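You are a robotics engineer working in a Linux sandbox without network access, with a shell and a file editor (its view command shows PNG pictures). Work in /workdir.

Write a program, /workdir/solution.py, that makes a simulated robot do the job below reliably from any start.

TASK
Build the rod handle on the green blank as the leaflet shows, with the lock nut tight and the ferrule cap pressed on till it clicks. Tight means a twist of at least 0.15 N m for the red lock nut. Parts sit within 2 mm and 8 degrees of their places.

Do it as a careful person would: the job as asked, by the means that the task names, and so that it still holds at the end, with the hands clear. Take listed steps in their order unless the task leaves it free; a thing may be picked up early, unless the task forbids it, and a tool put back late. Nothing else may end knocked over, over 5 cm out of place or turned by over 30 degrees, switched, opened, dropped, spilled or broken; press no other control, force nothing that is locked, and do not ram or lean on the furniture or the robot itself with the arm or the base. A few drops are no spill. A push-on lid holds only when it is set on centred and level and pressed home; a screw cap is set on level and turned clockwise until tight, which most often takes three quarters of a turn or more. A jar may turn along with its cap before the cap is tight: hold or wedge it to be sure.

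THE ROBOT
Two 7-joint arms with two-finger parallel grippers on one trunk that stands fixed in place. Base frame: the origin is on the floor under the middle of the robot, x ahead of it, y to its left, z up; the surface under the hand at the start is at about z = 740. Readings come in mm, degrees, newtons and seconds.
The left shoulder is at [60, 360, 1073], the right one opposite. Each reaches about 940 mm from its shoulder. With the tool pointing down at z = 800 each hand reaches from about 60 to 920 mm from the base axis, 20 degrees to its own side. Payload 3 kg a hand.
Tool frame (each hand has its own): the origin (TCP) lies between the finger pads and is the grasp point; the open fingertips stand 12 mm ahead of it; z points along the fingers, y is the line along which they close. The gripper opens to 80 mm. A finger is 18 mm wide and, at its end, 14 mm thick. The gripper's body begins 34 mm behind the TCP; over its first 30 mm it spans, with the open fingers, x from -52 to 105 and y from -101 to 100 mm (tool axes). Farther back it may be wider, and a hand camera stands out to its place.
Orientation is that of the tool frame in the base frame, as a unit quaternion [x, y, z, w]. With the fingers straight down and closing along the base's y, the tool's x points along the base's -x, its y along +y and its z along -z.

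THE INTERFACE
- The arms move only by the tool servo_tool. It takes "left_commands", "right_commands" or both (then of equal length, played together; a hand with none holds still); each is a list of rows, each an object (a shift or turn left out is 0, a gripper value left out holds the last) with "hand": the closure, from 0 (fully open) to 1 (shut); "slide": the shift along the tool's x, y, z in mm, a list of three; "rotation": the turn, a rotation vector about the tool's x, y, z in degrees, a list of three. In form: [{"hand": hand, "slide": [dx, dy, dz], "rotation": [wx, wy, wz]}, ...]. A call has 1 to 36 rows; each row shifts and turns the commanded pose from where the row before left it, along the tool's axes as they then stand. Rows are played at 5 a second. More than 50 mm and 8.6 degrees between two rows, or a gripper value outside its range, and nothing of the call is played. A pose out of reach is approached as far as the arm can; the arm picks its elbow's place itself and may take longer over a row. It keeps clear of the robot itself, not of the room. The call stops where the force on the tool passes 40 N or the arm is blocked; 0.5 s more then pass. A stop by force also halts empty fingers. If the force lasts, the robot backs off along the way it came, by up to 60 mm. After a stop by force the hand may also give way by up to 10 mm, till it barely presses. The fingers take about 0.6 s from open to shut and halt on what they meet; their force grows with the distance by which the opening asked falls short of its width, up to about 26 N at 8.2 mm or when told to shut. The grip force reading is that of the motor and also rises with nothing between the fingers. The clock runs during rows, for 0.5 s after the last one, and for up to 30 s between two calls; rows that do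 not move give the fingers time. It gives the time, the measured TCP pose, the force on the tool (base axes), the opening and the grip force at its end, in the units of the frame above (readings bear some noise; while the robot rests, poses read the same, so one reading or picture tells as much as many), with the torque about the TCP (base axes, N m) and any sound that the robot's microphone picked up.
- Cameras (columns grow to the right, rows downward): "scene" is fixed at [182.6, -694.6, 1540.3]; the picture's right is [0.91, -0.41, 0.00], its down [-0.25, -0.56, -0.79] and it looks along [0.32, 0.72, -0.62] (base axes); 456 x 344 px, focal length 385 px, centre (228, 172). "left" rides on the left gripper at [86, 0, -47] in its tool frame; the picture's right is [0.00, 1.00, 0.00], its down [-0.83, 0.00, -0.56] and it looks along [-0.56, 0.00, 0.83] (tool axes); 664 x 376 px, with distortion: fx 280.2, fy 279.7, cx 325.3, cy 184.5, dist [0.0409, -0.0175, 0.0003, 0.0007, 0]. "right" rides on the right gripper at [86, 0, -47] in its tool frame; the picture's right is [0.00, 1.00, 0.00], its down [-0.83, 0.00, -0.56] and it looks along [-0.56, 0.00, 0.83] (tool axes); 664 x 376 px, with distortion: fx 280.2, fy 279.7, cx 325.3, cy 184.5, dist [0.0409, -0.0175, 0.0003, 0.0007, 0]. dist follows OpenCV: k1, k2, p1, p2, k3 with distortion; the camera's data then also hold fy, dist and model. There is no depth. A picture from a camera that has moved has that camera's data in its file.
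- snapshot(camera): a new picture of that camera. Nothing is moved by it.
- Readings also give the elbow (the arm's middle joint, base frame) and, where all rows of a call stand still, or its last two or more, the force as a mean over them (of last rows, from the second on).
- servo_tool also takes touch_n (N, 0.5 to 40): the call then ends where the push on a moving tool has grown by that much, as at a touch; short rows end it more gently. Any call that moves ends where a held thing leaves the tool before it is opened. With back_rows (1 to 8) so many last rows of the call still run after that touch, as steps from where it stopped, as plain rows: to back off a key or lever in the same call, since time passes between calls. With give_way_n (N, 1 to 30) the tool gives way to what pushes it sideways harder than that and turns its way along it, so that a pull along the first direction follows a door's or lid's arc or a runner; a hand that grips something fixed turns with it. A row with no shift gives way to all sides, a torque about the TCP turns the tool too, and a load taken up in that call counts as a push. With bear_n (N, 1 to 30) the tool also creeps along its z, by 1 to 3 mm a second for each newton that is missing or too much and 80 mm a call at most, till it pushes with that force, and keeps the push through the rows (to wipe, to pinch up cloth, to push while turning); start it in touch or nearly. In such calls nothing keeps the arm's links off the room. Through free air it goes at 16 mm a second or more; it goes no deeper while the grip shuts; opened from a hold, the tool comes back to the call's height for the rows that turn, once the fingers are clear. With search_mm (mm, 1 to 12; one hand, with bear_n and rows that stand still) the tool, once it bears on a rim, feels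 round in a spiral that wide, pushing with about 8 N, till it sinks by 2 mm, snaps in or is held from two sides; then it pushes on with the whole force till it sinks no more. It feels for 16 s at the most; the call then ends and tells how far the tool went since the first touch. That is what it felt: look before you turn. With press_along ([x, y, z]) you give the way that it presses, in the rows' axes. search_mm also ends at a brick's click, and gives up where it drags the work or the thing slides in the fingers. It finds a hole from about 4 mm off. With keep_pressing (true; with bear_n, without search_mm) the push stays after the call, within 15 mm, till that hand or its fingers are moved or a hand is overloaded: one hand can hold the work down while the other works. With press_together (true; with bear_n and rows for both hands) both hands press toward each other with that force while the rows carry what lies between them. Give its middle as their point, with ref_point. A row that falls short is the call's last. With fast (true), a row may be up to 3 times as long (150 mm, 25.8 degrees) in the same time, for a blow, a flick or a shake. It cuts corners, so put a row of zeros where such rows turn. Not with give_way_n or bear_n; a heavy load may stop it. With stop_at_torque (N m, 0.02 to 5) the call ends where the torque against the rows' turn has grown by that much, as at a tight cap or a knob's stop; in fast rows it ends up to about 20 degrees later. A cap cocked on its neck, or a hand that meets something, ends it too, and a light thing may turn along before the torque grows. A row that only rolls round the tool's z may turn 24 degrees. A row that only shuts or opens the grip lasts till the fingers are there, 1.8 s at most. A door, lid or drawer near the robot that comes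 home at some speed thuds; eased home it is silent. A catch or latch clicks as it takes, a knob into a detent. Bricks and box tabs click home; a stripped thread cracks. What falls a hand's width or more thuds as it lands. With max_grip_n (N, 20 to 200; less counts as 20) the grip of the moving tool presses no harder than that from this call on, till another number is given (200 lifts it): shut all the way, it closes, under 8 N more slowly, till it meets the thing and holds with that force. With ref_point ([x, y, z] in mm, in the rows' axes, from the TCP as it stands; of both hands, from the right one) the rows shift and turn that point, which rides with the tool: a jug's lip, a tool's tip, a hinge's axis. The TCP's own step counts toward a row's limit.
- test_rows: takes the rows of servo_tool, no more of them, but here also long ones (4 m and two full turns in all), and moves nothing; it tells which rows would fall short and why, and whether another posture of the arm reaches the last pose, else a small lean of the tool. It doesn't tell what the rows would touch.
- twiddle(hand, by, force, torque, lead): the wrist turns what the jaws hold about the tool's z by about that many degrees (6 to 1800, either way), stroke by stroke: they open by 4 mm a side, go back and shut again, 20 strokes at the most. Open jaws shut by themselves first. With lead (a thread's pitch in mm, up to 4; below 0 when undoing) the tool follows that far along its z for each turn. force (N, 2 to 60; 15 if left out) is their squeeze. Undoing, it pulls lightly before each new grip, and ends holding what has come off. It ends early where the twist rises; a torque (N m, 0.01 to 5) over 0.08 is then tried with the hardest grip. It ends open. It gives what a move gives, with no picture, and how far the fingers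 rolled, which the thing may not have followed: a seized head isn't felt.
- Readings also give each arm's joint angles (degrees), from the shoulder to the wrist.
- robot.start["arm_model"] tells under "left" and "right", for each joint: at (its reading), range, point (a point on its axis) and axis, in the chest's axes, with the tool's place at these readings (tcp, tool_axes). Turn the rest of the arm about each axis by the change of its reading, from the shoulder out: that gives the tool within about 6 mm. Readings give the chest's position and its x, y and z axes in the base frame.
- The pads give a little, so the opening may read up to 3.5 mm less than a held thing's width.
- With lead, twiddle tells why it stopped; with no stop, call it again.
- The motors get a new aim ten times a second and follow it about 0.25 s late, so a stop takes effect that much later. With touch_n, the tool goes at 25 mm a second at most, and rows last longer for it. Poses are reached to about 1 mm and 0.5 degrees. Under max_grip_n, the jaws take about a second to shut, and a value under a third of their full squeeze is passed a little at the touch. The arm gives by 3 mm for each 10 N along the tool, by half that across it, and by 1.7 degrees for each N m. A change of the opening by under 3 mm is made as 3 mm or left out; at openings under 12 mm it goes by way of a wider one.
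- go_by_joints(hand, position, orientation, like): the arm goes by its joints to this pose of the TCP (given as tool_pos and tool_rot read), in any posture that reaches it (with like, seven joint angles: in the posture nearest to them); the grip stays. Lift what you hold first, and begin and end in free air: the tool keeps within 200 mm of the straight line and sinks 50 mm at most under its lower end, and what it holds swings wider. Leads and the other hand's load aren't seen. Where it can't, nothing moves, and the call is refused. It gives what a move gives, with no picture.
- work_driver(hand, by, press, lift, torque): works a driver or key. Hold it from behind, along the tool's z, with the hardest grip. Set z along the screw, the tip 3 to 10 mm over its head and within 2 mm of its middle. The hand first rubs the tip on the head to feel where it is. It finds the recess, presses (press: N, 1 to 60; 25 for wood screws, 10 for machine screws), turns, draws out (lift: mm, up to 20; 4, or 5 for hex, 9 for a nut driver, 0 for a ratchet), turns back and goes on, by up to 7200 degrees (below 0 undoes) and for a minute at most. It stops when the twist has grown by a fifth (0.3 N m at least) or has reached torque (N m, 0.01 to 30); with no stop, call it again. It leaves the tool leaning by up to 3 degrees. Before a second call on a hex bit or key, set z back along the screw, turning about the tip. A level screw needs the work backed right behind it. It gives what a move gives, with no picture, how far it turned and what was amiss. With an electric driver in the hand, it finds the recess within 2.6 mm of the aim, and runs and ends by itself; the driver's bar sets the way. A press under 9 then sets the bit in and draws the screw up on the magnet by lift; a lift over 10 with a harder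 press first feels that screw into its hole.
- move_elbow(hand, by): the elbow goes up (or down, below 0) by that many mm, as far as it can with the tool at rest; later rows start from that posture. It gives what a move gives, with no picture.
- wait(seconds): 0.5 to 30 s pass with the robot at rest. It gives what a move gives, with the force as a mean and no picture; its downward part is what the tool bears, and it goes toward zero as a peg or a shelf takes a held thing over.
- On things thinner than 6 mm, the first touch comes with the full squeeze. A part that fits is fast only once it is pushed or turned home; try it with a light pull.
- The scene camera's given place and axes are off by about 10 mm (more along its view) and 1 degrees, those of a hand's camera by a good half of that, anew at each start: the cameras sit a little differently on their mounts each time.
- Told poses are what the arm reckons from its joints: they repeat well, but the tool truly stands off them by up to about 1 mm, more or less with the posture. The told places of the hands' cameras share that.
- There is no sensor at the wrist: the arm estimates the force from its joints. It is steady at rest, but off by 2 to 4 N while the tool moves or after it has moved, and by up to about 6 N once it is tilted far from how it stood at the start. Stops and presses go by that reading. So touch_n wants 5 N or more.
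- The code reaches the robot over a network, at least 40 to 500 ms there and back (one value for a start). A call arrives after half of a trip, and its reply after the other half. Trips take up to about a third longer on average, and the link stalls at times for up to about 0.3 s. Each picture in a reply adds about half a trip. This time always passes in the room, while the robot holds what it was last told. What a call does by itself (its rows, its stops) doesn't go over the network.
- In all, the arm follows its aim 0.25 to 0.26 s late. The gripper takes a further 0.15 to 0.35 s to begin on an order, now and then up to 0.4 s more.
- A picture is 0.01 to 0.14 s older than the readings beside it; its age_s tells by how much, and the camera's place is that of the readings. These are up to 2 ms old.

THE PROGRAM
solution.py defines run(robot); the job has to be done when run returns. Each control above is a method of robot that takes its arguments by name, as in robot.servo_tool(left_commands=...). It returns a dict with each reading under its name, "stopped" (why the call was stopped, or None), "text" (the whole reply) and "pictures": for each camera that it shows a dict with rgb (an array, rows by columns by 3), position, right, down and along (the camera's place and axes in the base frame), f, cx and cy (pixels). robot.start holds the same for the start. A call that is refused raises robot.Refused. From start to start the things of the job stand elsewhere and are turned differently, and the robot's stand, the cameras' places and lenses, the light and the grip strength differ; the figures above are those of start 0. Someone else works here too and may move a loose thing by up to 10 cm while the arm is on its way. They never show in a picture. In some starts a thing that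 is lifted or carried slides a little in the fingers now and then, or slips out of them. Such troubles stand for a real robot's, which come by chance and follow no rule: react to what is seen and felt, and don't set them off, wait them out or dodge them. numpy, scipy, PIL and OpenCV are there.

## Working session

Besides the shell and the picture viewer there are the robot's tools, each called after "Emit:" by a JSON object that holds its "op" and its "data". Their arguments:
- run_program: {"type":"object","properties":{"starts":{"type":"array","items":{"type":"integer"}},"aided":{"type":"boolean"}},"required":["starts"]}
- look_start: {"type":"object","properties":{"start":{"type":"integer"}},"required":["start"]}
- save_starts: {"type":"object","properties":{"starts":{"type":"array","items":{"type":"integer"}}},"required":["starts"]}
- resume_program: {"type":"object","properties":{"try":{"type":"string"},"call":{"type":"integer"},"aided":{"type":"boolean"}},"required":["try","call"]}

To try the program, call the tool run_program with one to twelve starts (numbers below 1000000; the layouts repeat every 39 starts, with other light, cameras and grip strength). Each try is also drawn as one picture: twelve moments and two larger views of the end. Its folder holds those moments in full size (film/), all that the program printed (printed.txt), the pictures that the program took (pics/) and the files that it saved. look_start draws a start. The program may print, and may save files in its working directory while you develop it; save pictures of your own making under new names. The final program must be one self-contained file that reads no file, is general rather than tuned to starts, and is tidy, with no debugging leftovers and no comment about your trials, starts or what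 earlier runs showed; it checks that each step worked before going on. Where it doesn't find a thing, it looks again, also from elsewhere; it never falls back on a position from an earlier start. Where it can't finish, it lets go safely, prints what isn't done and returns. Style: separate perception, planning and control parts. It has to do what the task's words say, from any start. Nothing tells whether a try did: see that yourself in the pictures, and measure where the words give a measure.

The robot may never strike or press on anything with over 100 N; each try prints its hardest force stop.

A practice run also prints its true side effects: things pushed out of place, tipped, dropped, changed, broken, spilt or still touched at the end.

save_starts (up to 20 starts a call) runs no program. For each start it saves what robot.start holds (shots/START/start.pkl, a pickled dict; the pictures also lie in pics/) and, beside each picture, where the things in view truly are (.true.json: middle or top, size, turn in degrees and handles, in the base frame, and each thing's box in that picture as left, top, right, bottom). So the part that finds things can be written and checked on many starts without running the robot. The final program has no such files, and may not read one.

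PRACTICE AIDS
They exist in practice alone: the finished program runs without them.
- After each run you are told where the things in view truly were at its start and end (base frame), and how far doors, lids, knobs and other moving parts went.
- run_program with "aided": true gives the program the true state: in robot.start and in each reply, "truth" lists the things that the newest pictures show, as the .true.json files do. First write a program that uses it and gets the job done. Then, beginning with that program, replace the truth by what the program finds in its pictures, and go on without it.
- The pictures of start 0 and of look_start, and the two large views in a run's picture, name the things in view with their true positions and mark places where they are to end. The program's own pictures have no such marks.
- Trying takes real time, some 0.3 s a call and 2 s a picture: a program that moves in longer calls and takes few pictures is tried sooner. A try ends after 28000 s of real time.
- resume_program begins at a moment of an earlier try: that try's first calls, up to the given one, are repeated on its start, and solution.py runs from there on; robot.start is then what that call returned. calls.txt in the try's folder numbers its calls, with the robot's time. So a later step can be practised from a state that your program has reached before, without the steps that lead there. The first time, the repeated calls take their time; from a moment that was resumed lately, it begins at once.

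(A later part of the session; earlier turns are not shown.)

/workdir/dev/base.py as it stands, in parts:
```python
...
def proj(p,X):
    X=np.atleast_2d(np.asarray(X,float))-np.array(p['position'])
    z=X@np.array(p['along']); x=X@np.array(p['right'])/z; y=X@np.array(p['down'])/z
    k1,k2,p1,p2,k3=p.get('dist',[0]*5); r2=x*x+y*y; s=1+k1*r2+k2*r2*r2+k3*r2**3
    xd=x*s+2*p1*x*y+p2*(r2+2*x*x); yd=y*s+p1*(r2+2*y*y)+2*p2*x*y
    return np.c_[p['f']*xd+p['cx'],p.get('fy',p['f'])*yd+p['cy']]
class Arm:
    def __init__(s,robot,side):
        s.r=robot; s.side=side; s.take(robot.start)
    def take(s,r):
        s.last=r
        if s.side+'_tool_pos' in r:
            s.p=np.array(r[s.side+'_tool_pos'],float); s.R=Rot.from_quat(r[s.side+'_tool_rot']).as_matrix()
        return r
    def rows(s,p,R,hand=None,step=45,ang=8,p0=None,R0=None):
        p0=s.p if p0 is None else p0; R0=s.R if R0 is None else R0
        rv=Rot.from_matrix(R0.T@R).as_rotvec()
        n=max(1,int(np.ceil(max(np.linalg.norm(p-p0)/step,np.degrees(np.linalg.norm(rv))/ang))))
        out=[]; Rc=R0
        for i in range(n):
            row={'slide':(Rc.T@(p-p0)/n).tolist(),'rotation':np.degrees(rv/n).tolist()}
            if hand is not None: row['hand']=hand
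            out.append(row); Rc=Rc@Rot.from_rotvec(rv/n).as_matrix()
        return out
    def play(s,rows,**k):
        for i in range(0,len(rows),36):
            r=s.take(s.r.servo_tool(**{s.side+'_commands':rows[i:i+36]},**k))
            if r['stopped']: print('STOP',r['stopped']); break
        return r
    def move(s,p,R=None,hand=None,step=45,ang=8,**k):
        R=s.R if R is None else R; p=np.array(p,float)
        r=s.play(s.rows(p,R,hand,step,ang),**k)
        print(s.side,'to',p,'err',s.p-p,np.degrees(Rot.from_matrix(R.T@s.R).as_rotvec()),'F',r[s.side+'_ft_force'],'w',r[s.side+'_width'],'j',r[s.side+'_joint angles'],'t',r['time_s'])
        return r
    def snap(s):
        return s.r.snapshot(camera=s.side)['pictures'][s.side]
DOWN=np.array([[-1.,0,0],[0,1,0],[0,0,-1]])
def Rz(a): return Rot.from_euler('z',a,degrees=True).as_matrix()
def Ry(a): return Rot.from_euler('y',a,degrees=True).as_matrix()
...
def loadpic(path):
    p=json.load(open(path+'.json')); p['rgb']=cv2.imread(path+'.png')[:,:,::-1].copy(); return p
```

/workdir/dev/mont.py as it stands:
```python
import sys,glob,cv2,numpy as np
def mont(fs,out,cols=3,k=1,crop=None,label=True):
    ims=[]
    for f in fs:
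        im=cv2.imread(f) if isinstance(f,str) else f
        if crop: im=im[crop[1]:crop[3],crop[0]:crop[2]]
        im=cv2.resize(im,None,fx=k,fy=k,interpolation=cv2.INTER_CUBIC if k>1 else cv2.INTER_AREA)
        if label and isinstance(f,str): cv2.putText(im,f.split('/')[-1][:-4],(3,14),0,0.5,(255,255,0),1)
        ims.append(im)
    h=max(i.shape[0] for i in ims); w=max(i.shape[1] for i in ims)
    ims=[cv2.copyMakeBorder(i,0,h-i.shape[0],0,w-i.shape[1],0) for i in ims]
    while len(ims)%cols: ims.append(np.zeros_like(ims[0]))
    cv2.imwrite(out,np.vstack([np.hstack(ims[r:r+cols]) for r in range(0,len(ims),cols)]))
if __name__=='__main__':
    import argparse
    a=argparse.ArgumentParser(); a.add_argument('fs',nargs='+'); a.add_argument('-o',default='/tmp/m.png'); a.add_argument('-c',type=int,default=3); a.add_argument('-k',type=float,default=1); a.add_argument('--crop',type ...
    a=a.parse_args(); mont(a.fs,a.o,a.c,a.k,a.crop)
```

View /tmp/m.png

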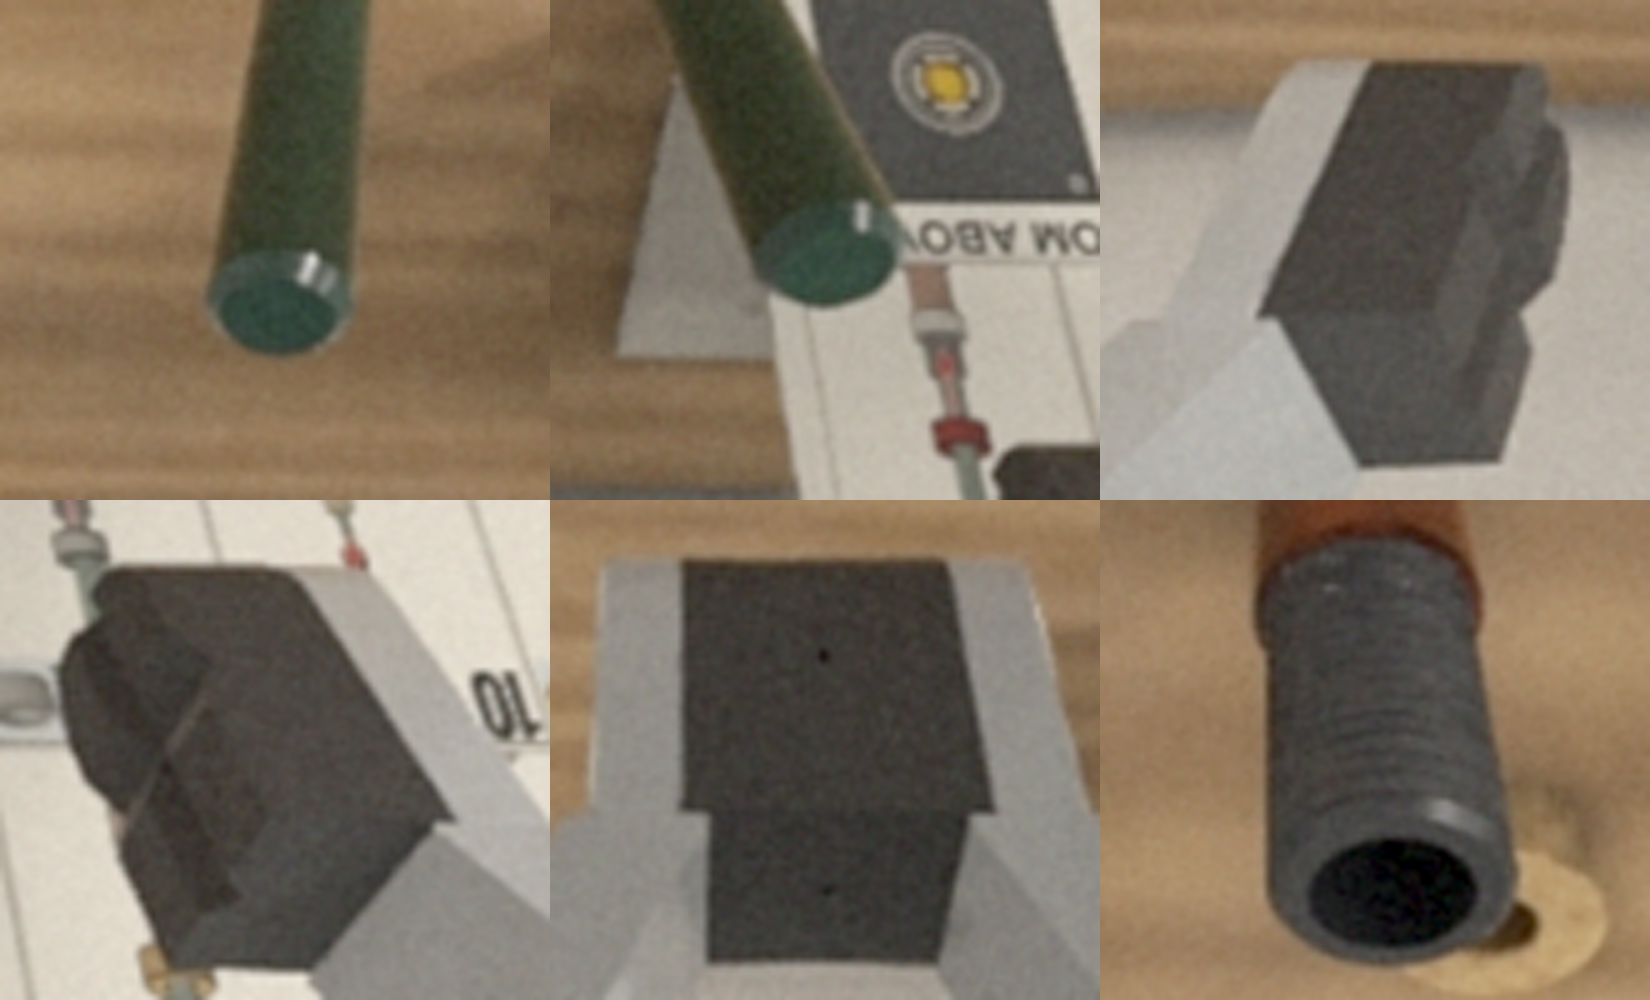

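```bash
cd /workdir; cat > /tmp/a.py <<'E'
import sys; sys.path.insert(0,'dev')
from base import *
from scipy.optimize import least_squares
d='runs/004_start0/pics/'
obs=[('022',(351,276.5),(424,-51,758)),('028',(347,262.5),(463,-126,749)),('034',(350,269.5),(354,-178,753)),('040',(354,268),(607,-332,753.3)),('046',(348,268.2),(619,-104,814)),
('051',(353,102.5),(463,-126,749)),('051',(435.5,65),(424,-51,758)),('051',(194.5,211),(607,-332,753)),('051',(540.5,143.5),(510,88,753)),('051',(612.5,137),(502,164,753)),('051',(579.5,90),(451,101,753)),
('008',(365,251.5),None),('011',(290.5,252.5),None),('015',(440.5,253.2),None),('005',(463.5,182),None)]
P={n:loadpic(d+n+'_right') for n,_,_ in obs}
def cor(p,x):
    M=np.array([p['right'],p['down'],p['along']]).T; M2=M@Rot.from_rotvec(np.radians(x[3:6])).as_matrix()
    q=dict(p); q['position']=np.array(p['position'])+M@x[:3]; q['right'],q['down'],q['along']=M2.T; return q
def res(x): return np.concatenate([proj(cor(P[n],x),X if X else x[6:9])[0]-uv for n,uv,X in obs])
r=least_squares(res,np.r_[np.zeros(6),614,13,1012]); print(r.x,r.fun)
E
python3 /tmp/a.py
```

```text
[  -8.03   -1.36    2.73   -0.42    0.16   -0.17  615.02   20.19 1010.03] [-0.83 -1.3   0.89  0.98  0.53  0.39 -1.64  0.62  1.09 -0.52  0.58  0.57 -0.12 -0.08 -0.56 -0.33  0.05 -0.27  0.43 -0.74 -0.51  0.35  0.04  1.49 -0.29 -1.02  0.08 -1.12  0.22  0.89]
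```

```bash
cd /workdir; cat > solution.py <<'E'
import sys; sys.path.insert(0,'/workdir/dev')
from base import *
def run(robot):
    L=Arm(robot,'left'); A=Arm(robot,'right')
    L.move([560,330,1000],Rz(-90)@Ry(-30)@DOWN)
    B=np.array([615,20.2,1010.])
    T=robot.start['truth']
    def tr(r,n): print('   ',[ (t['name'],t['centre'],t['tilt']) for t in r.get('truth',[]) if t['name']==n])
    for i,h in ((0,18),(1,13)):
        c=np.array(T[i]['centre']); n=T[i]['name']
        A.move([c[0],c[1],1060],DOWN)
        A.move([c[0],c[1],775],DOWN,hand=0.35)
        for k in range(3): A.move([c[0],c[1],775],DOWN)
        A.move([c[0],c[1],754],DOWN)
        r=A.play([{'hand':1}]); print(r['text'])
        A.snap()
        A.move([c[0],c[1],1060],DOWN)
        A.move(B+[0,0,25],DOWN)
        A.move(B+[0,0,25],DOWN)
        A.snap()
        for z in (14,10,5,0,-10,-20):
            r=A.move(B+[0,0,z],DOWN,touch_n=8,step=5)
            if r['stopped']: break
        A.snap(); L.snap()
        r=A.play([{'hand':0.3}]); print(r['text'][-300:]); tr(r,n); print(r.keys())
        for k in range(2):
            r=robot.snapshot(camera='left'); tr(r,n)
            r=robot.wait(seconds=0.5); print(r['text'][-100:])
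        A.move(B+[0,0,50],DOWN)
E
```

```text
(no output)
```

Emit:
{"op": "run_program", "data": {"starts": [0], "aided": true}}

```text
start 0: the program ran to its end; ended at 49 s after 53 calls; force stops 0; side effects: none; picture: runs/005_start0/film.png
truly, at the start (base frame, mm): rubber butt ring middle [424.0, -51.0, 749.0], turned -91.0 degrees; pale cork ring middle [451.0, 101.0, 746.0], turned 86.0 degrees; dark cork ring middle [563.0, 177.0, 746.0], turned 121.0 degrees; pale cork ring middle [702.0, -81.0, 746.0], turned 82.0 degrees; pale cork ring middle [510.0, 88.0, 746.0], turned 62.0 degrees; dark cork ring middle [670.0, 249.0, 746.0], turned 157.0 degrees; pale cork ring middle [502.0, 164.0, 746.0], turned 72.0 degrees; gold trim ring middle [592.0, 252.0, 744.0], turned 75.0 degrees; reel seat middle [619.0, -104.0, 777.0], turned 100.0 degrees; sliding hood middle [607.0, -332.0, 747.0], turned 135.0 degrees; tapered fore grip middle [708.0, 162.0, 757.0], turned -8.0 degrees; winding check middle [463.0, -126.0, 744.0], turned -70.0 degrees; red lock nut middle [354.0, -178.0, 746.0], turned 3.0 degrees; yellow ferrule cap middle [567.0, -70.0, 749.0], turned 73.0 degrees
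truly, at the end (base frame, mm): rubber butt ring middle [615.0, 20.0, 775.0], turned -109.0 degrees; pale cork ring middle [615.0, 20.0, 790.0], turned 86.0 degrees; dark cork ring middle [563.0, 177.0, 746.0], turned 121.0 degrees; pale cork ring middle [702.0, -81.0, 746.0], turned 82.0 degrees; pale cork ring middle [510.0, 88.0, 746.0], turned 62.0 degrees; dark cork ring middle [670.0, 249.0, 746.0], turned 157.0 degrees; pale cork ring middle [502.0, 164.0, 746.0], turned 72.0 degrees; gold trim ring middle [592.0, 252.0, 744.0], turned 75.0 degrees; reel seat middle [619.0, -104.0, 777.0], turned 100.0 degrees; sliding hood middle [607.0, -332.0, 747.0], turned 135.0 degrees; tapered fore grip middle [708.0, 162.0, 757.0], turned -8.0 degrees; winding check middle [463.0, -126.0, 744.0], turned -70.0 degrees; red lock nut middle [354.0, -178.0, 746.0], turned 3.0 degrees; yellow ferrule cap middle [567.0, -70.0, 749.0], turned 73.0 degrees; leaflet middle [863.0, 320.0, 873.0], turned -90.0 degrees
w 31.1 j [14.3, 25.8, 23.9, 92.4, -11.2, 64.1, 41.4] t 39.8
right to [ 615.    20.2 1020. ] err [-0.2  0.1 -0.3] [-0.11  0.   -0.11] F [1.6, -0.4, 1.4] w 31.1 j [14.4, 26.1, 23.9, 92.5, -11.3, 63.8, 41.0] t 40.5
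right to [ 615.    20.2 1015. ] err [0.  0.  0.4] [-0.23  0.   -0.11] F [2.2, -0.8, 1.4] w 31.1 j [14.4, 26.3, 23.8, 92.9, -11.4, 63.1, 41.1] t 41.3
right to [ 615.    20.2 1010. ] err [-0.1 -0.2  0.2] [ 0.46 -0.34 -0.11] F [1.5, -0.9, 0.3] w 31.1 j [14.8, 26.6, 23.5, 93.1, -12.2, 62.9, 41.6] t 42.2
right to [ 615.    20.2 1000. ] err [ 0.   0.2 -0.4] [ 0.34  0.23 -0.11] F [1.9, -0.4, 1.6] w 31.1 j [14.8, 27.4, 23.4, 93.5, -12.1, 62.0, 41.5] t 43.4
right to [615.   20.2 990. ] err [-0.2  0.   0.2] [-0.23  0.   -0.11] F [1.4, 0.5, 2.6] w 31.1 j [14.7, 27.7, 23.3, 94.6, -12.1, 60.1, 41.5] t 44.3
1
right_grasp_force: 0.0
right_joint angles: [14.7, 27.7, 23.3, 94.6, -12.1, 60.1, 42.0]
right_elbow: [258.9, -273.9, 1318.1]
right joints allow a turn about the tool's z of: [80.0, -270.0]
chest position: [0.0, 0.2, 1073.0]
chest axes: [[1.0, 0.0, 0.0], [0.0, 1.0, 0.0], [0.0, 0.0, 1.0]]
heard: thud
    [('pale cork ring', [615.0, 20.0, 790.0], 0), ('pale cork ring', [702.0, -81.0, 746.0], 0), ('pale cork ring', [510.0, 88.0, 746.0], 0), ('pale cork ring', [502.0, 164.0, 746.0], 0)]
dict_keys(['stopped', 'text', 'time_s', 'left_tool_pos', 'left_tool_rot', 'left_ft_force', 'left_mean force', 'left_torque', 'left_width', 'left_grasp_force', 'left_joint angles', 'left_elbow', 'right_tool_pos', 'right_tool_rot', 'right_ft_force', 'right_mean force', 'right_torque', 'right_width', 'right_grasp_force', 'right_joint angles', 'right_elbow', "right joints allow a turn about the tool's z of", 'chest position', 'chest axes', 'heard', 'truth', 'pictures'])
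    [('pale cork ring', [615.0, 20.0, 790.0], 0), ('pale cork ring', [702.0, -81.0, 746.0], 0), ('pale cork ring', [510.0, 88.0, 746.0], 0), ('pale cork ring', [502.0, 164.0, 746.0], 0)]
]
chest position: [0.0, 0.2, 1073.0]
chest axes: [[1.0, 0.0, 0.0], [0.0, 1.0, 0.0], [0.0, 0.0, 1.0]]
    [('pale cork ring', [615.0, 20.0, 790.0], 0), ('pale cork ring', [702.0, -81.0, 746.0], 0), ('pale cork ring', [510.0, 88.0, 746.0], 0), ('pale cork ring', [502.0, 164.0, 746.0], 0)]
]
chest position: [0.0, 0.2, 1073.0]
chest axes: [[1.0, 0.0, 0.0], [0.0, 1.0, 0.0], [0.0, 0.0, 1.0]]
right to [ 615.    20.2 1060. ] err [ 0.1 -0.6  0.1] [-0.23  0.   -0.11] F [1.7, -0.6, 0.1] w 56.1 j [14.6, 24.2, 23.9, 89.3, -10.1, 68.6, 40.2] t 49.0
```

```bash
cd /workdir; head -50 runs/005_start0/printed.txt | cut -c1-170; grep -n heard runs/005_start0/printed.txt | cut -c1-100; python3 dev/mont.py $(ls runs/005_start0/pics/*.png | grep -v /000_ | head -6) -c 3
```

```text
left to [ 560.  330. 1000.] err [ 0.2 -0.3 -0.4] [-0.14 -0.18  0.12] F [0.1, -0.7, 0.7] w 80.0 j [6.2, -0.4, -11.4, 131.6, 36.4, 57.5, -117.6] t 3.0
right to [ 424.  -51. 1060.] err [0.1 0.1 0.1] [0.23 0.   0.11] F [2.1, -0.3, 0.5] w 80.0 j [15.0, -12.2, 24.4, 132.7, 5.7, 58.7, 36.0] t 4.9
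right to [424. -51. 775.] err [0.  1.1 0.6] [-0.23  0.23  0.  ] F [2.3, -0.2, 1.2] w 52.0 j [21.2, 25.3, 15.6, 139.0, -21.3, 17.7, 55.7] t 6.8
right to [424. -51. 775.] err [-0.3  0.   0.4] [ 0.   -0.34  0.  ] F [2.0, 0.0, 0.5] w 52.0 j [22.0, 25.1, 14.7, 139.4, -22.0, 17.2, 56.6] t 7.6
right to [424. -51. 775.] err [ 0.3  0.1 -0.2] [-0.23  0.11  0.  ] F [0.3, 1.0, 0.8] w 52.0 j [21.2, 25.3, 15.4, 139.1, -21.4, 17.5, 55.7] t 8.3
right to [424. -51. 775.] err [ 0.1  0.2 -0.2] [ 0.46 -0.11  0.  ] F [2.3, -0.2, -0.1] w 52.0 j [22.2, 25.2, 14.7, 138.9, -22.0, 18.0, 56.6] t 9.1
right to [424. -51. 754.] err [-0.3  0.1 -0.2] [-0.23  0.23  0.  ] F [0.5, 0.2, 1.3] w 52.0 j [23.3, 28.7, 12.9, 138.0, -23.3, 15.2, 57.3] t 9.8
time_s: 11.5
left_tool_pos: [559.2, 329.9, 999.8]
left_tool_rot: [0.682, 0.684, -0.183, 0.184]
left_ft_force: [0.3, -2.6, 1.4]
left_mean force: [0.23, -2.65, 1.33]
left_torque: [0.45, 0.01, -0.07]
left_width: 80.0
left_grasp_force: 0.0
left_joint angles: [6.2, -0.6, -11.4, 131.8, 36.2, 57.5, -117.3]
left_elbow: [139.1, 368.1, 1389.8]
right_tool_pos: [423.8, -51.1, 753.9]
right_tool_rot: [0.0, 1.0, 0.001, -0.002]
right_ft_force: [0.3, -0.1, 1.3]
right_mean force: [0.38, -0.06, 1.27]
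right_torque: [-0.03, -0.12, -0.1]
right_width: 30.6
right_grasp_force: 25.3
right_joint angles: [23.3, 28.7, 12.9, 138.0, -23.3, 15.2, 57.3]
right_elbow: [257.1, -255.0, 1312.2]
right joints allow a turn about the tool's z of: [120.0, -300.0]
chest position: [0.0, 0.2, 1073.0]
chest axes: [[1.0, 0.0, 0.0], [0.0, 1.0, 0.0], [0.0, 0.0, 1.0]]
right to [ 424.  -51. 1060.] err [ 0.  -1.5 -0.4] [-0.23  0.23  0.  ] F [2.0, 0.8, -0.2] w 30.6 j [13.4, -12.6, 25.7, 133.1, 6.7, 58.6, 35.0] t 13.5
right to [ 615.    20.2 1035. ] err [-0.2  1.5  1.9] [ 0.34 -0.34 -0.23] F [1.1, 0.8, 0.0] w 30.6 j [15.3, 25.4, 23.3, 90.9, -11.1, 66.0, 40.9] t 15.1
right to [ 615.    20.2 1035. ] err [ 0.1 -1.  -0.6] [ 0.    0.23 -0.11] F [1.1, -1.3, -0.6] w 30.6 j [14.9, 25.3, 23.3, 91.3, -10.5, 65.8, 40.5] t 15.8
right to [ 615.    20.2 1024. ] err [ 0.3  0.2 -0.5] [-0.23 -0.23  0.34] F [1.6, -0.9, 1.8] w 30.6 j [15.1, 25.7, 23.1, 92.5, -10.9, 63.8, 41.2] t 17.0
right to [ 615.    20.2 1020. ] err [0.1 0.2 2. ] [ 0.23 -0.11 -0.23] F [0.9, -1.2, 4.5] w 30.6 j [15.2, 26.0, 23.0, 92.1, -11.3, 64.3, 40.9] t 17.8
right to [ 615.    20.2 1015. ] err [-0.4  0.2 -1.8] [-0.23  0.23  0.11] F [1.8, -0.6, 0.9] w 31.8 j [15.1, 26.4, 23.0, 92.9, -10.9, 63.0, 41.0] t 18.7
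right to [ 615.    20.2 1010. ] err [0.  0.2 0.2] [ 0.   -0.34  0.11] F [2.1, -0.1, 1.1] w 32.9 j [15.3, 26.4, 22.8, 93.4, -11.4, 62.3, 41.4] t 19.5
right to [ 615.    20.2 1000. ] err [-0.2 -0.1 -0.4] [-0.23  0.23  0.11] F [1.6, -0.6, 1.3] w 33.0 j [15.2, 27.1, 22.7, 93.9, -11.3, 61.4, 41.2] t 20.6
right to [615.   20.2 990. ] err [-0.1 -0.2  0.4] [ 0.34 -0.23 -0.23] F [2.5, 0.5, 1.1] w 33.0 j [15.5, 27.6, 22.4, 94.5, -12.1, 60.3, 41.5] t 21.6
t_width: 56.0
right_grasp_force: 0.1
right_joint angles: [15.5, 27.6, 22.4, 94.5, -12.1, 60.3, 41.5]
right_elbow: [258.0, -271.9, 1318.0]
right joints allow a turn about the tool's z of: [80.0, -270.0]
chest position: [0.0, 0.2, 1073.0]
chest axes: [[1.0, 0.0, 0.0], [0.0, 1.0, 0.0], [0.0, 0.0, 1.0]]
    [('rubber butt ring', [615.0, 20.0, 775.0], 0)]
dict_keys(['stopped', 'text', 'time_s', 'left_tool_pos', 'left_tool_rot', 'left_ft_force', 'left_mean force', 'left_torque', 'left_width', 'left_grasp_force', 'left_joint
    [('rubber butt ring', [615.0, 20.0, 775.0], 0)]
]
chest position: [0.0, 0.2, 1073.0]
101:heard: thud
103:dict_keys(['stopped', 'text', 'time_s', 'left_tool_pos', 'left_tool_rot', 'left_ft_force', 'left
```

View /tmp/m.png

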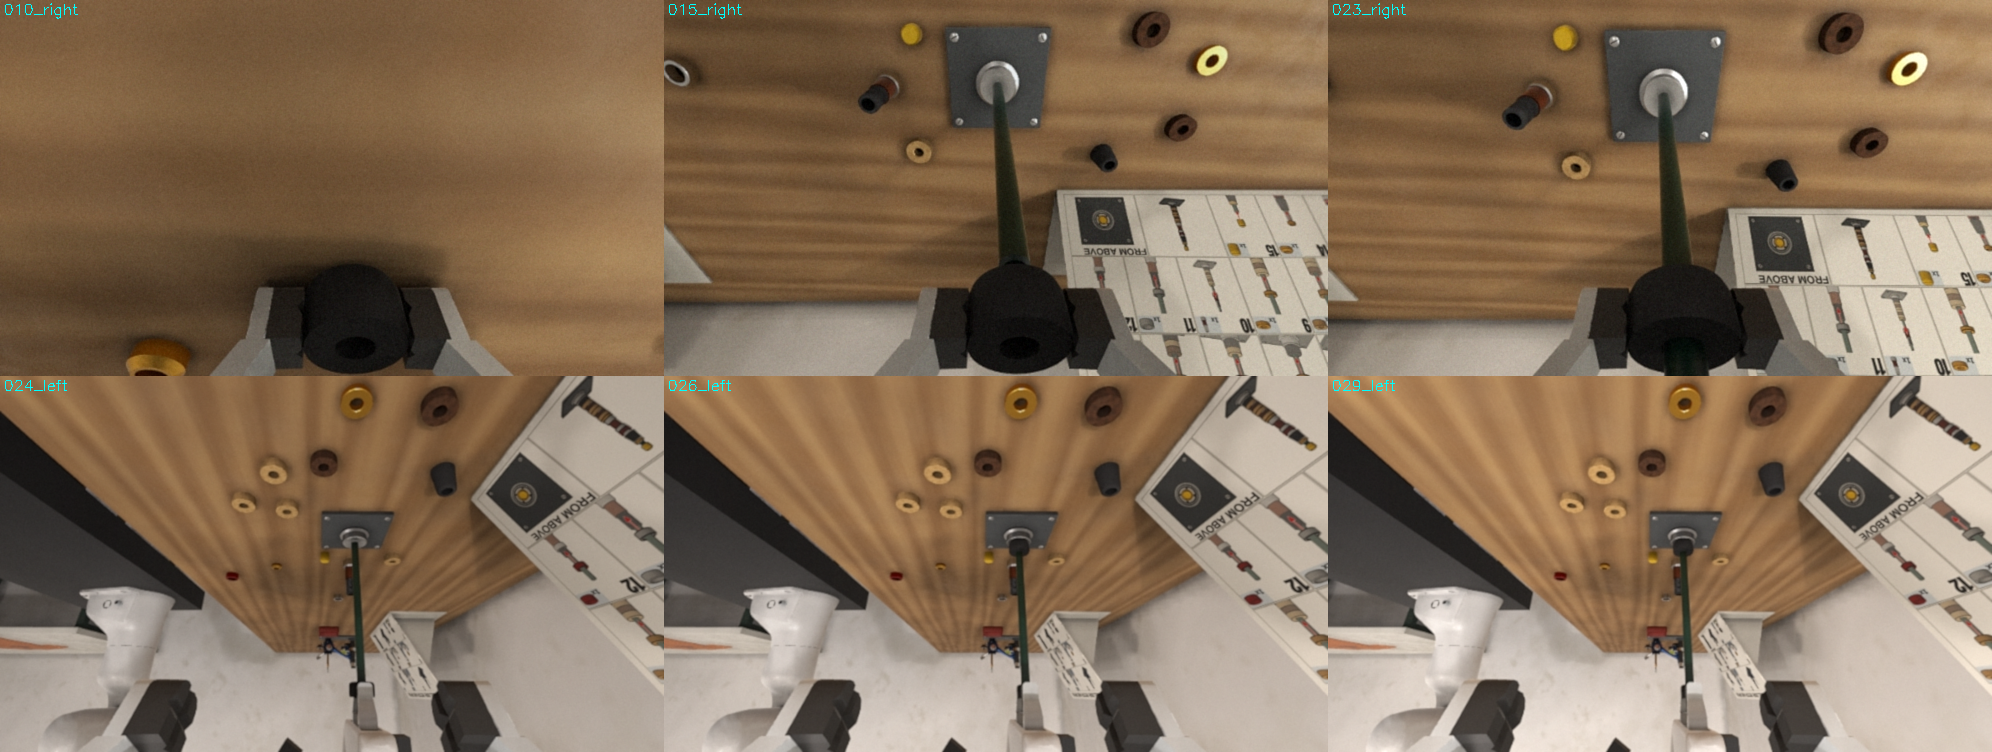

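```bash
cd /workdir
python3 - <<'E'
s=open('dev/base.py').read()
s=s.replace("s.r=robot; s.side=side; s.take(robot.start)","s.r=robot; s.side=side; s.take(robot.start); s.cp=s.p.copy(); s.cR=s.R.copy(); s.verbose=True")
s=s.replace("p0=s.p if p0 is None else p0; R0=s.R if R0 is None else R0","p0=s.cp if p0 is None else p0; R0=s.cR if R0 is None else R0")
s=s.replace("""            if r['stopped']: print('STOP',r['stopped']); break
""","""            if r.get('heard'): print('HEARD',r['heard'])
            if r['stopped'] or any(x in k for x in ('bear_n','give_way_n')):
                s.cp=s.p.copy(); s.cR=s.R.copy()
                if r['stopped']: print('STOP',r['stopped']); break
            else:
                ref=np.array(k.get('ref_point',[0,0,0]),float)
                for w in rows[i:i+36]:
                    q=s.cp+s.cR@(ref+np.array(w.get('slide',[0,0,0]))); s.cR=s.cR@Rot.from_rotvec(np.radians(w.get('rotation',[0,0,0]))).as_matrix(); s.cp=q-s.cR@ref
""")
s=s.replace("R=s.R if R is None else R; p=np.array(p,float)","R=s.cR if R is None else R; p=np.array(p,float)")
s=s.replace("        print(s.side,'to'","        if s.verbose: print(s.side[0],'to'")
open('dev/base.py','w').write(s)
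E
cat > solution.py <<'E'
import sys; sys.path.insert(0,'/workdir/dev')
from base import *
def run(robot):
    L=Arm(robot,'left'); Rr=Arm(robot,'right')
    B=np.array([615,20.2,1010.])
    T=robot.start['truth']
    home={'left':[520,330,1100],'right':[520,-300,1100]}
    L.move(home['left'],DOWN)
    def tr(r): print('   ',[ (t['name'],t['centre'],t['tilt'],t['yaw']) for t in r.get('truth',[]) if abs(t['centre'][0]-615)+abs(t['centre'][1]-20)<20][-2:])
    for i in (0,1,2,3,4,5,6,7,8,9,12):
        c=np.array(T[i]['centre']); n=T[i]['name']
        A=L if c[1]>20 else Rr
        yaw={4:0,6:0}.get(i,0)
        gz=754 if i!=8 else 800
        R=Rz(yaw)@DOWN
        A.move([c[0],c[1],1100],R,hand=0.42)
        A.move([c[0],c[1],gz+20],R)
        A.move([c[0],c[1],gz],R)
        r=A.play([{'hand':1}]); 
        A.move([c[0],c[1],1100],R)
        if i in (7,8,9,12): A.snap()
        off=gz-740
        A.move([B[0],B[1],1100],DOWN)
        A.move(B+[0,0,off+5],DOWN)
        A.move(B+[0,0,-28],DOWN,touch_n=10,step=5)
        if i in (9,12):
            L.move([560,200,930],Rz(-70)@Ry(-50)@DOWN); L.snap()
        r=A.play([{'hand':0.3}]); tr(r)
        A.move([B[0],B[1],1100],DOWN)
        A.move(home[A.side],DOWN)
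        if i in (9,12): tr(robot.snapshot(camera='left'))
E
```

```text
(no output)
```

Emit:
{"op": "run_program", "data": {"starts": [0], "aided": true}}

```text
start 0: the program ran to its end; ended at 217 s after 132 calls; force stops 2, the hardest at 40 N; side effects: none; picture: runs/006_start0/film.png
truly, at the start (base frame, mm): rubber butt ring middle [424.0, -51.0, 749.0], turned -91.0 degrees; pale cork ring middle [451.0, 101.0, 746.0], turned 86.0 degrees; dark cork ring middle [563.0, 177.0, 746.0], turned 121.0 degrees; pale cork ring middle [702.0, -81.0, 746.0], turned 82.0 degrees; pale cork ring middle [510.0, 88.0, 746.0], turned 62.0 degrees; dark cork ring middle [670.0, 249.0, 746.0], turned 157.0 degrees; pale cork ring middle [502.0, 164.0, 746.0], turned 72.0 degrees; gold trim ring middle [592.0, 252.0, 744.0], turned 75.0 degrees; reel seat middle [619.0, -104.0, 777.0], turned 100.0 degrees; sliding hood middle [607.0, -332.0, 747.0], turned 135.0 degrees; tapered fore grip middle [708.0, 162.0, 757.0], turned -8.0 degrees; winding check middle [463.0, -126.0, 744.0], turned -70.0 degrees; red lock nut middle [354.0, -178.0, 746.0], turned 3.0 degrees; yellow ferrule cap middle [567.0, -70.0, 749.0], turned 73.0 degrees
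truly, at the end (base frame, mm): rubber butt ring middle [615.0, 20.0, 775.0], turned -91.0 degrees; pale cork ring middle [615.0, 20.0, 790.0], turned 86.0 degrees; dark cork ring middle [615.0, 20.0, 803.0], turned 122.0 degrees; pale cork ring middle [615.0, 20.0, 815.0], turned 83.0 degrees; pale cork ring middle [615.0, 20.0, 828.0], turned 64.0 degrees; dark cork ring middle [615.0, 20.0, 841.0], turned 113.0 degrees; pale cork ring middle [615.0, 20.0, 853.0], turned 71.0 degrees; gold trim ring middle [615.0, 20.0, 863.0], turned 75.0 degrees; reel seat middle [615.0, 20.0, 904.0], turned 100.0 degrees; sliding hood middle [615.0, 20.0, 916.0], turned 135.0 degrees; tapered fore grip middle [708.0, 162.0, 757.0], turned -8.0 degrees; winding check middle [463.0, -126.0, 744.0], turned -70.0 degrees; red lock nut middle [615.0, 20.0, 935.0], turned -5.0 degrees; yellow ferrule cap middle [567.0, -70.0, 749.0], turned 73.0 degrees; leaflet middle [863.0, 320.0, 873.0], turned -90.0 degrees
-8.8, 58.7, 39.6] t 189.2
l to [560. 200. 930.] err [-0.3  0.  -0.3] [-0.41 -0.31  0.03] F [0.8, 0.3, 2.3] w 55.7 j [26.1, 6.7, -16.4, 139.0, 87.5, 43.3, -133.2] t 191.9
    [('reel seat', [615.0, 20.0, 904.0], 0, 100.0), ('sliding hood', [615.0, 20.0, 916.0], 0, 136.0)]
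r to [ 615.    20.2 1100. ] err [-0.9 -0.2 -0.6] [-0.11  0.   -0.11] F [2.0, -0.4, -0.8] w 56.1 j [20.4, 22.2, 17.2, 85.2, -6.7, 73.6, 38.2] t 194.3
r to [ 520. -300. 1100.] err [-1.3 -0.4 -1.8] [-0.23 -0.11 -0.11] F [0.8, 0.8, 0.1] w 56.1 j [3.6, -15.9, 3.5, 131.9, 1.3, 63.9, 6.2] t 196.4
    [('reel seat', [615.0, 20.0, 904.0], 0, 100.0), ('sliding hood', [615.0, 20.0, 916.0], 0, 136.0)]
r to [ 354. -178. 1100.] err [-1.1 -0.1 -1.7] [-0.11 -0.11 -0.11] F [3.0, -0.7, 0.5] w 46.1 j [12.3, -40.1, 17.0, 150.0, 11.6, 69.1, 21.2] t 198.2
r to [ 354. -178.  774.] err [-1.   0.1 -1.7] [ 0.    0.   -0.11] F [1.8, 0.3, 1.6] w 46.1 j [15.9, 15.0, 8.2, 161.7, -31.0, 4.1, 54.7] t 200.4
STOP stopped in row 1 (right hand): the force on the tool passed its limit at 40 N (the readings are from after the stop); the commanded pose is now the measured one
r to [ 354. -178.  754.] err [-1.1  0.4 -1.6] [-0.11  0.    0.  ] F [2.3, 0.0, 1.5] w 46.1 j [22.8, 19.7, 0.7, 160.0, -34.6, 0.3, 58.0] t 201.4
r to [ 354. -178. 1100.] err [ 0.4 -0.1 -0.1] [-0.11  0.   -0.11] F [2.0, -1.4, 0.1] w 26.9 j [9.2, -40.3, 19.5, 149.4, 13.4, 69.7, 19.5] t 205.1
r to [ 615.    20.2 1100. ] err [-0.6  0.9 -0.6] [-0.11  0.    0.  ] F [1.2, -1.1, 0.6] w 26.9 j [11.3, 24.0, 28.9, 84.6, -11.7, 74.3, 41.2] t 207.3
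r to [ 615.    20.2 1029. ] err [-0.6  0.8  0.3] [-0.11 -0.11  0.  ] F [1.3, 0.1, 0.8] w 26.9 j [11.5, 26.2, 27.7, 91.8, -13.0, 65.0, 42.2] t 208.3
r to [615.   20.2 982. ] err [-0.5  0.7 -0.4] [-0.11  0.    0.  ] F [0.6, -0.2, 2.0] w 26.9 j [12.1, 28.9, 26.5, 94.9, -14.4, 59.5, 43.1] t 210.8
l to [560. 200. 930.] err [-0.9 -0.6  0. ] [-0.38 -0.18 -0.06] F [0.6, -0.1, 2.1] w 55.7 j [26.1, 6.6, -16.3, 139.2, 87.5, 43.2, -133.0] t 211.6
    [('sliding hood', [615.0, 20.0, 916.0], 0, 135.0), ('red lock nut', [615.0, 20.0, 935.0], 0, -5.0)]
r to [ 615.    20.2 1100. ] err [-0.7  0.2  0. ] [-0.11 -0.11  0.  ] F [2.3, 0.3, 0.7] w 55.9 j [10.3, 24.0, 30.1, 84.9, -12.2, 74.2, 41.4] t 214.1
r to [ 520. -300. 1100.] err [ 0.4  1.2 -0.2] [-0.11  0.    0.  ] F [2.2, 0.4, 0.6] w 55.9 j [-8.7, -16.2, 15.1, 131.3, 4.7, 64.3, 3.7] t 217.0
    [('sliding hood', [615.0, 20.0, 916.0], 0, 135.0), ('red lock nut', [615.0, 20.0, 935.0], 0, -5.0)]
```

```bash
cd /workdir; grep -n -B2 -A2 -E "STOP" runs/006_start0/printed.txt | cut -c1-150|head -7; grep -E "982|HEARD" runs/006_start0/printed.txt | cut -c1-100; tail -3 runs/006_start0/calls.txt; python3 dev/mont.py $(ls runs/006_start0/pics/*.png | grep -v /000_ ) -c 4 -k 1.2 --crop 150 76 550 376
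```

```text
57-l to [ 670.  249. 1100.] err [-0.2 -0.3 -1.6] [0.   0.23 0.  ] F [-0.9, -1.1, 1.5] w 46.2 j [1.2, 11.8, 10.0, 99.3, -2.2, 69.3, 11.8] t 103.6
58-l to [670. 249. 774.] err [-0.3 -0.6 -1.5] [0. 0. 0.] F [0.3, -0.7, 1.0] w 46.2 j [4.1, 39.4, 6.2, 109.8, -7.4, 31.2, 15.2] t 105.8
59:STOP stopped in row 1 (left hand): the force on the tool passed its limit at 40 N (the readings are from after the stop); the commanded pose is now
60-l to [670. 249. 754.] err [-1.3  0.  -1.6] [0. 0. 0.] F [1.1, -1.8, 1.4] w 46.1 j [4.4, 41.8, 5.7, 109.1, -7.8, 29.5, 15.4] t 106.8
61-l to [ 670.  249. 1100.] err [ 1.3 -0.3  0.6] [0.   0.11 0.  ] F [-0.7, -0.2, 1.6] w 31.4 j [2.3, 11.9, 8.8, 98.8, -1.9, 69.6, 11.6] t 110.7
62-l to [ 615.    20.2 1100. ] err [ 2.3 -0.4  1. ] [0.   0.11 0.  ] F [-0.2, 0.1, 0.9] w 31.4 j [17.3, 18.3, 16.5, 90.4, -5.3, 72.2, 34.7] t 112.4
63-l to [ 615.    20.2 1029. ] err [ 1.7 -0.1  1.6] [0.23 0.11 0.  ] F [1.1, -1.4, 0.6] w 31.4 j [17.4, 20.7, 16.0, 97.5, -6.0, 62.7, 35.1] t 113.3
r to [615.   20.2 982. ] err [0.4 0.1 0.2] [0. 0. 0.] F [1.1, -0.9, 1.8] w 33.0 j [15.9, 28.1, 21.8,
HEARD thud, thud
l to [615.   20.2 982. ] err [ 0.2 -0.2  0.4] [0. 0. 0.] F [-1.2, -1.1, 0.7] w 31.1 j [16.6, 23.5, 1
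HEARD thud
l to [615.   20.2 982. ] err [ 0.  -0.6 -0.9] [0. 0. 0.] F [0.1, -1.4, 1.2] w 31.1 j [17.0, 23.5, 16
HEARD thud
r to [615.   20.2 982. ] err [-0.1  0.3  0. ] [-0.11  0.    0.  ] F [0.8, -0.5, 1.2] w 31.1 j [16.6,
HEARD thud
l to [615.   20.2 982. ] err [-0.8 -0.5 -1.6] [0.   0.11 0.  ] F [-0.1, -0.9, -0.5] w 31.2 j [13.7, 
HEARD thud
l to [615.   20.2 982. ] err [ 1.9  0.1 39.6] [0.11 0.23 0.  ] F [0.6, -0.3, 1.9] w 31.2 j [17.4, 21
HEARD thud
l to [615.   20.2 982. ] err [-0.4 -0.3 33.7] [-0.11  0.11  0.11] F [-0.5, 0.3, 0.9] w 30.8 j [15.6,
HEARD thud
l to [615.   20.2 982. ] err [-0.5 -0.5  0.3] [0.   0.   0.11] F [-1.4, -0.4, 0.5] w 28.7 j [17.3, 2
HEARD thud
r to [615.   20.2 982. ] err [-0.4 -0.1  0.5] [ 0.    0.   -0.11] F [1.0, -0.8, 1.2] w 18.6 j [17.5,
r to [615.   20.2 982. ] err [-0.8  0.  -1.2] [ 0.    0.   -0.11] F [2.0, 0.3, 0.4] w 26.1 j [20.3, 
r to [615.   20.2 982. ] err [-0.5  0.7 -0.4] [-0.11  0.    0.  ] F [0.6, -0.2, 2.0] w 26.9 j [12.1,
130 214.1 s servo_tool
131 217.0 s servo_tool
132 217.0 s snapshot
```

View /tmp/m.png

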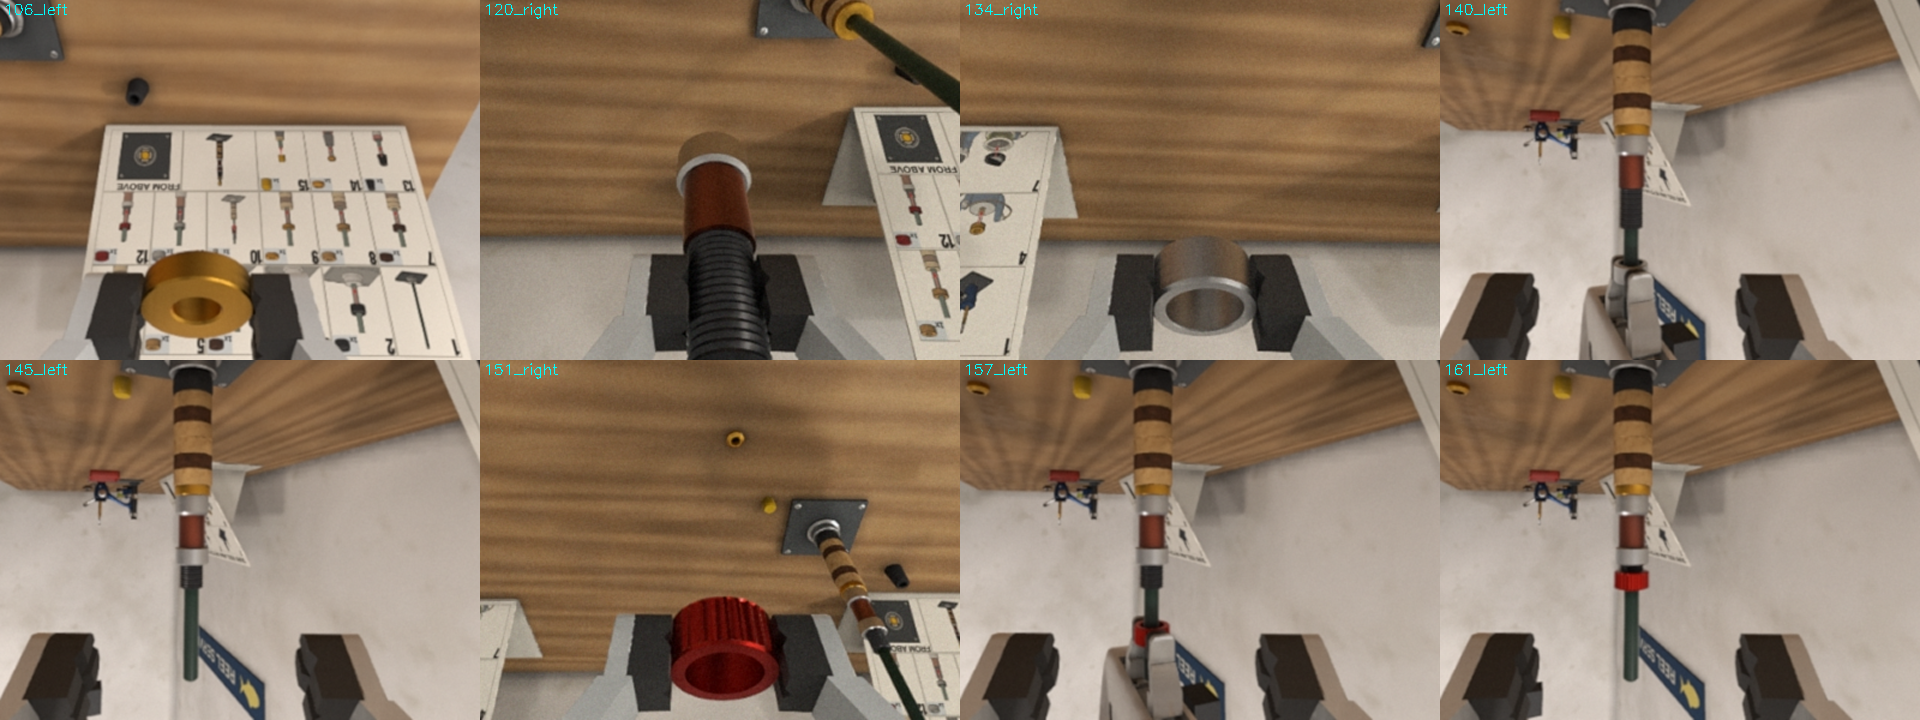

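```bash
cd /workdir
cat > solution.py <<'E'
import sys; sys.path.insert(0,'/workdir/dev')
from base import *
def run(robot):
    r=robot.wait(seconds=0.5); robot.start.update(r)
    L=Arm(robot,'left'); A=Arm(robot,'right')
    B=np.array([615,20.2,935.])
    def tr(r): print('   ',[ (t['name'][:8],t['centre'][2],t['tilt'],t['yaw']) for t in r.get('truth',[]) if abs(t['centre'][0]-615)+abs(t['centre'][1]-20)<20][-4:])
    L.move([560,260,960],Rz(-70)@Ry(-50)@DOWN); L.snap()
    def Rs(az,t=72): return Rz(az)@Ry(-t)@DOWN
    R=Rs(100)
    print(robot.test_rows(right_commands=A.rows(B-R[:,2]*60,R))['text'])
    A.move(B-R[:,2]*80,R,hand=0.45)
    A.cp=A.p.copy()
    A.move(B-R[:,2]*30,R); A.snap()
    A.move(B,R); A.snap()
    print(robot.test_rows(right_commands=A.rows(B,Rs(0))))
    for k in range(2):
        r=A.play([{'hand':1}],max_grip_n=20); print(r['right_width'],r['right_grasp_force'],r['right_ft_force'],r['right_torque'])
        for az in range(90,20,-10):
            r=A.move(B,Rs(az),ang=4); print('    T',r['right_torque']); tr(robot.snapshot(camera='left'))
        A.play([{'hand':0.45}]); A.move(B,Rs(100))
E
```

```text
(no output)
```

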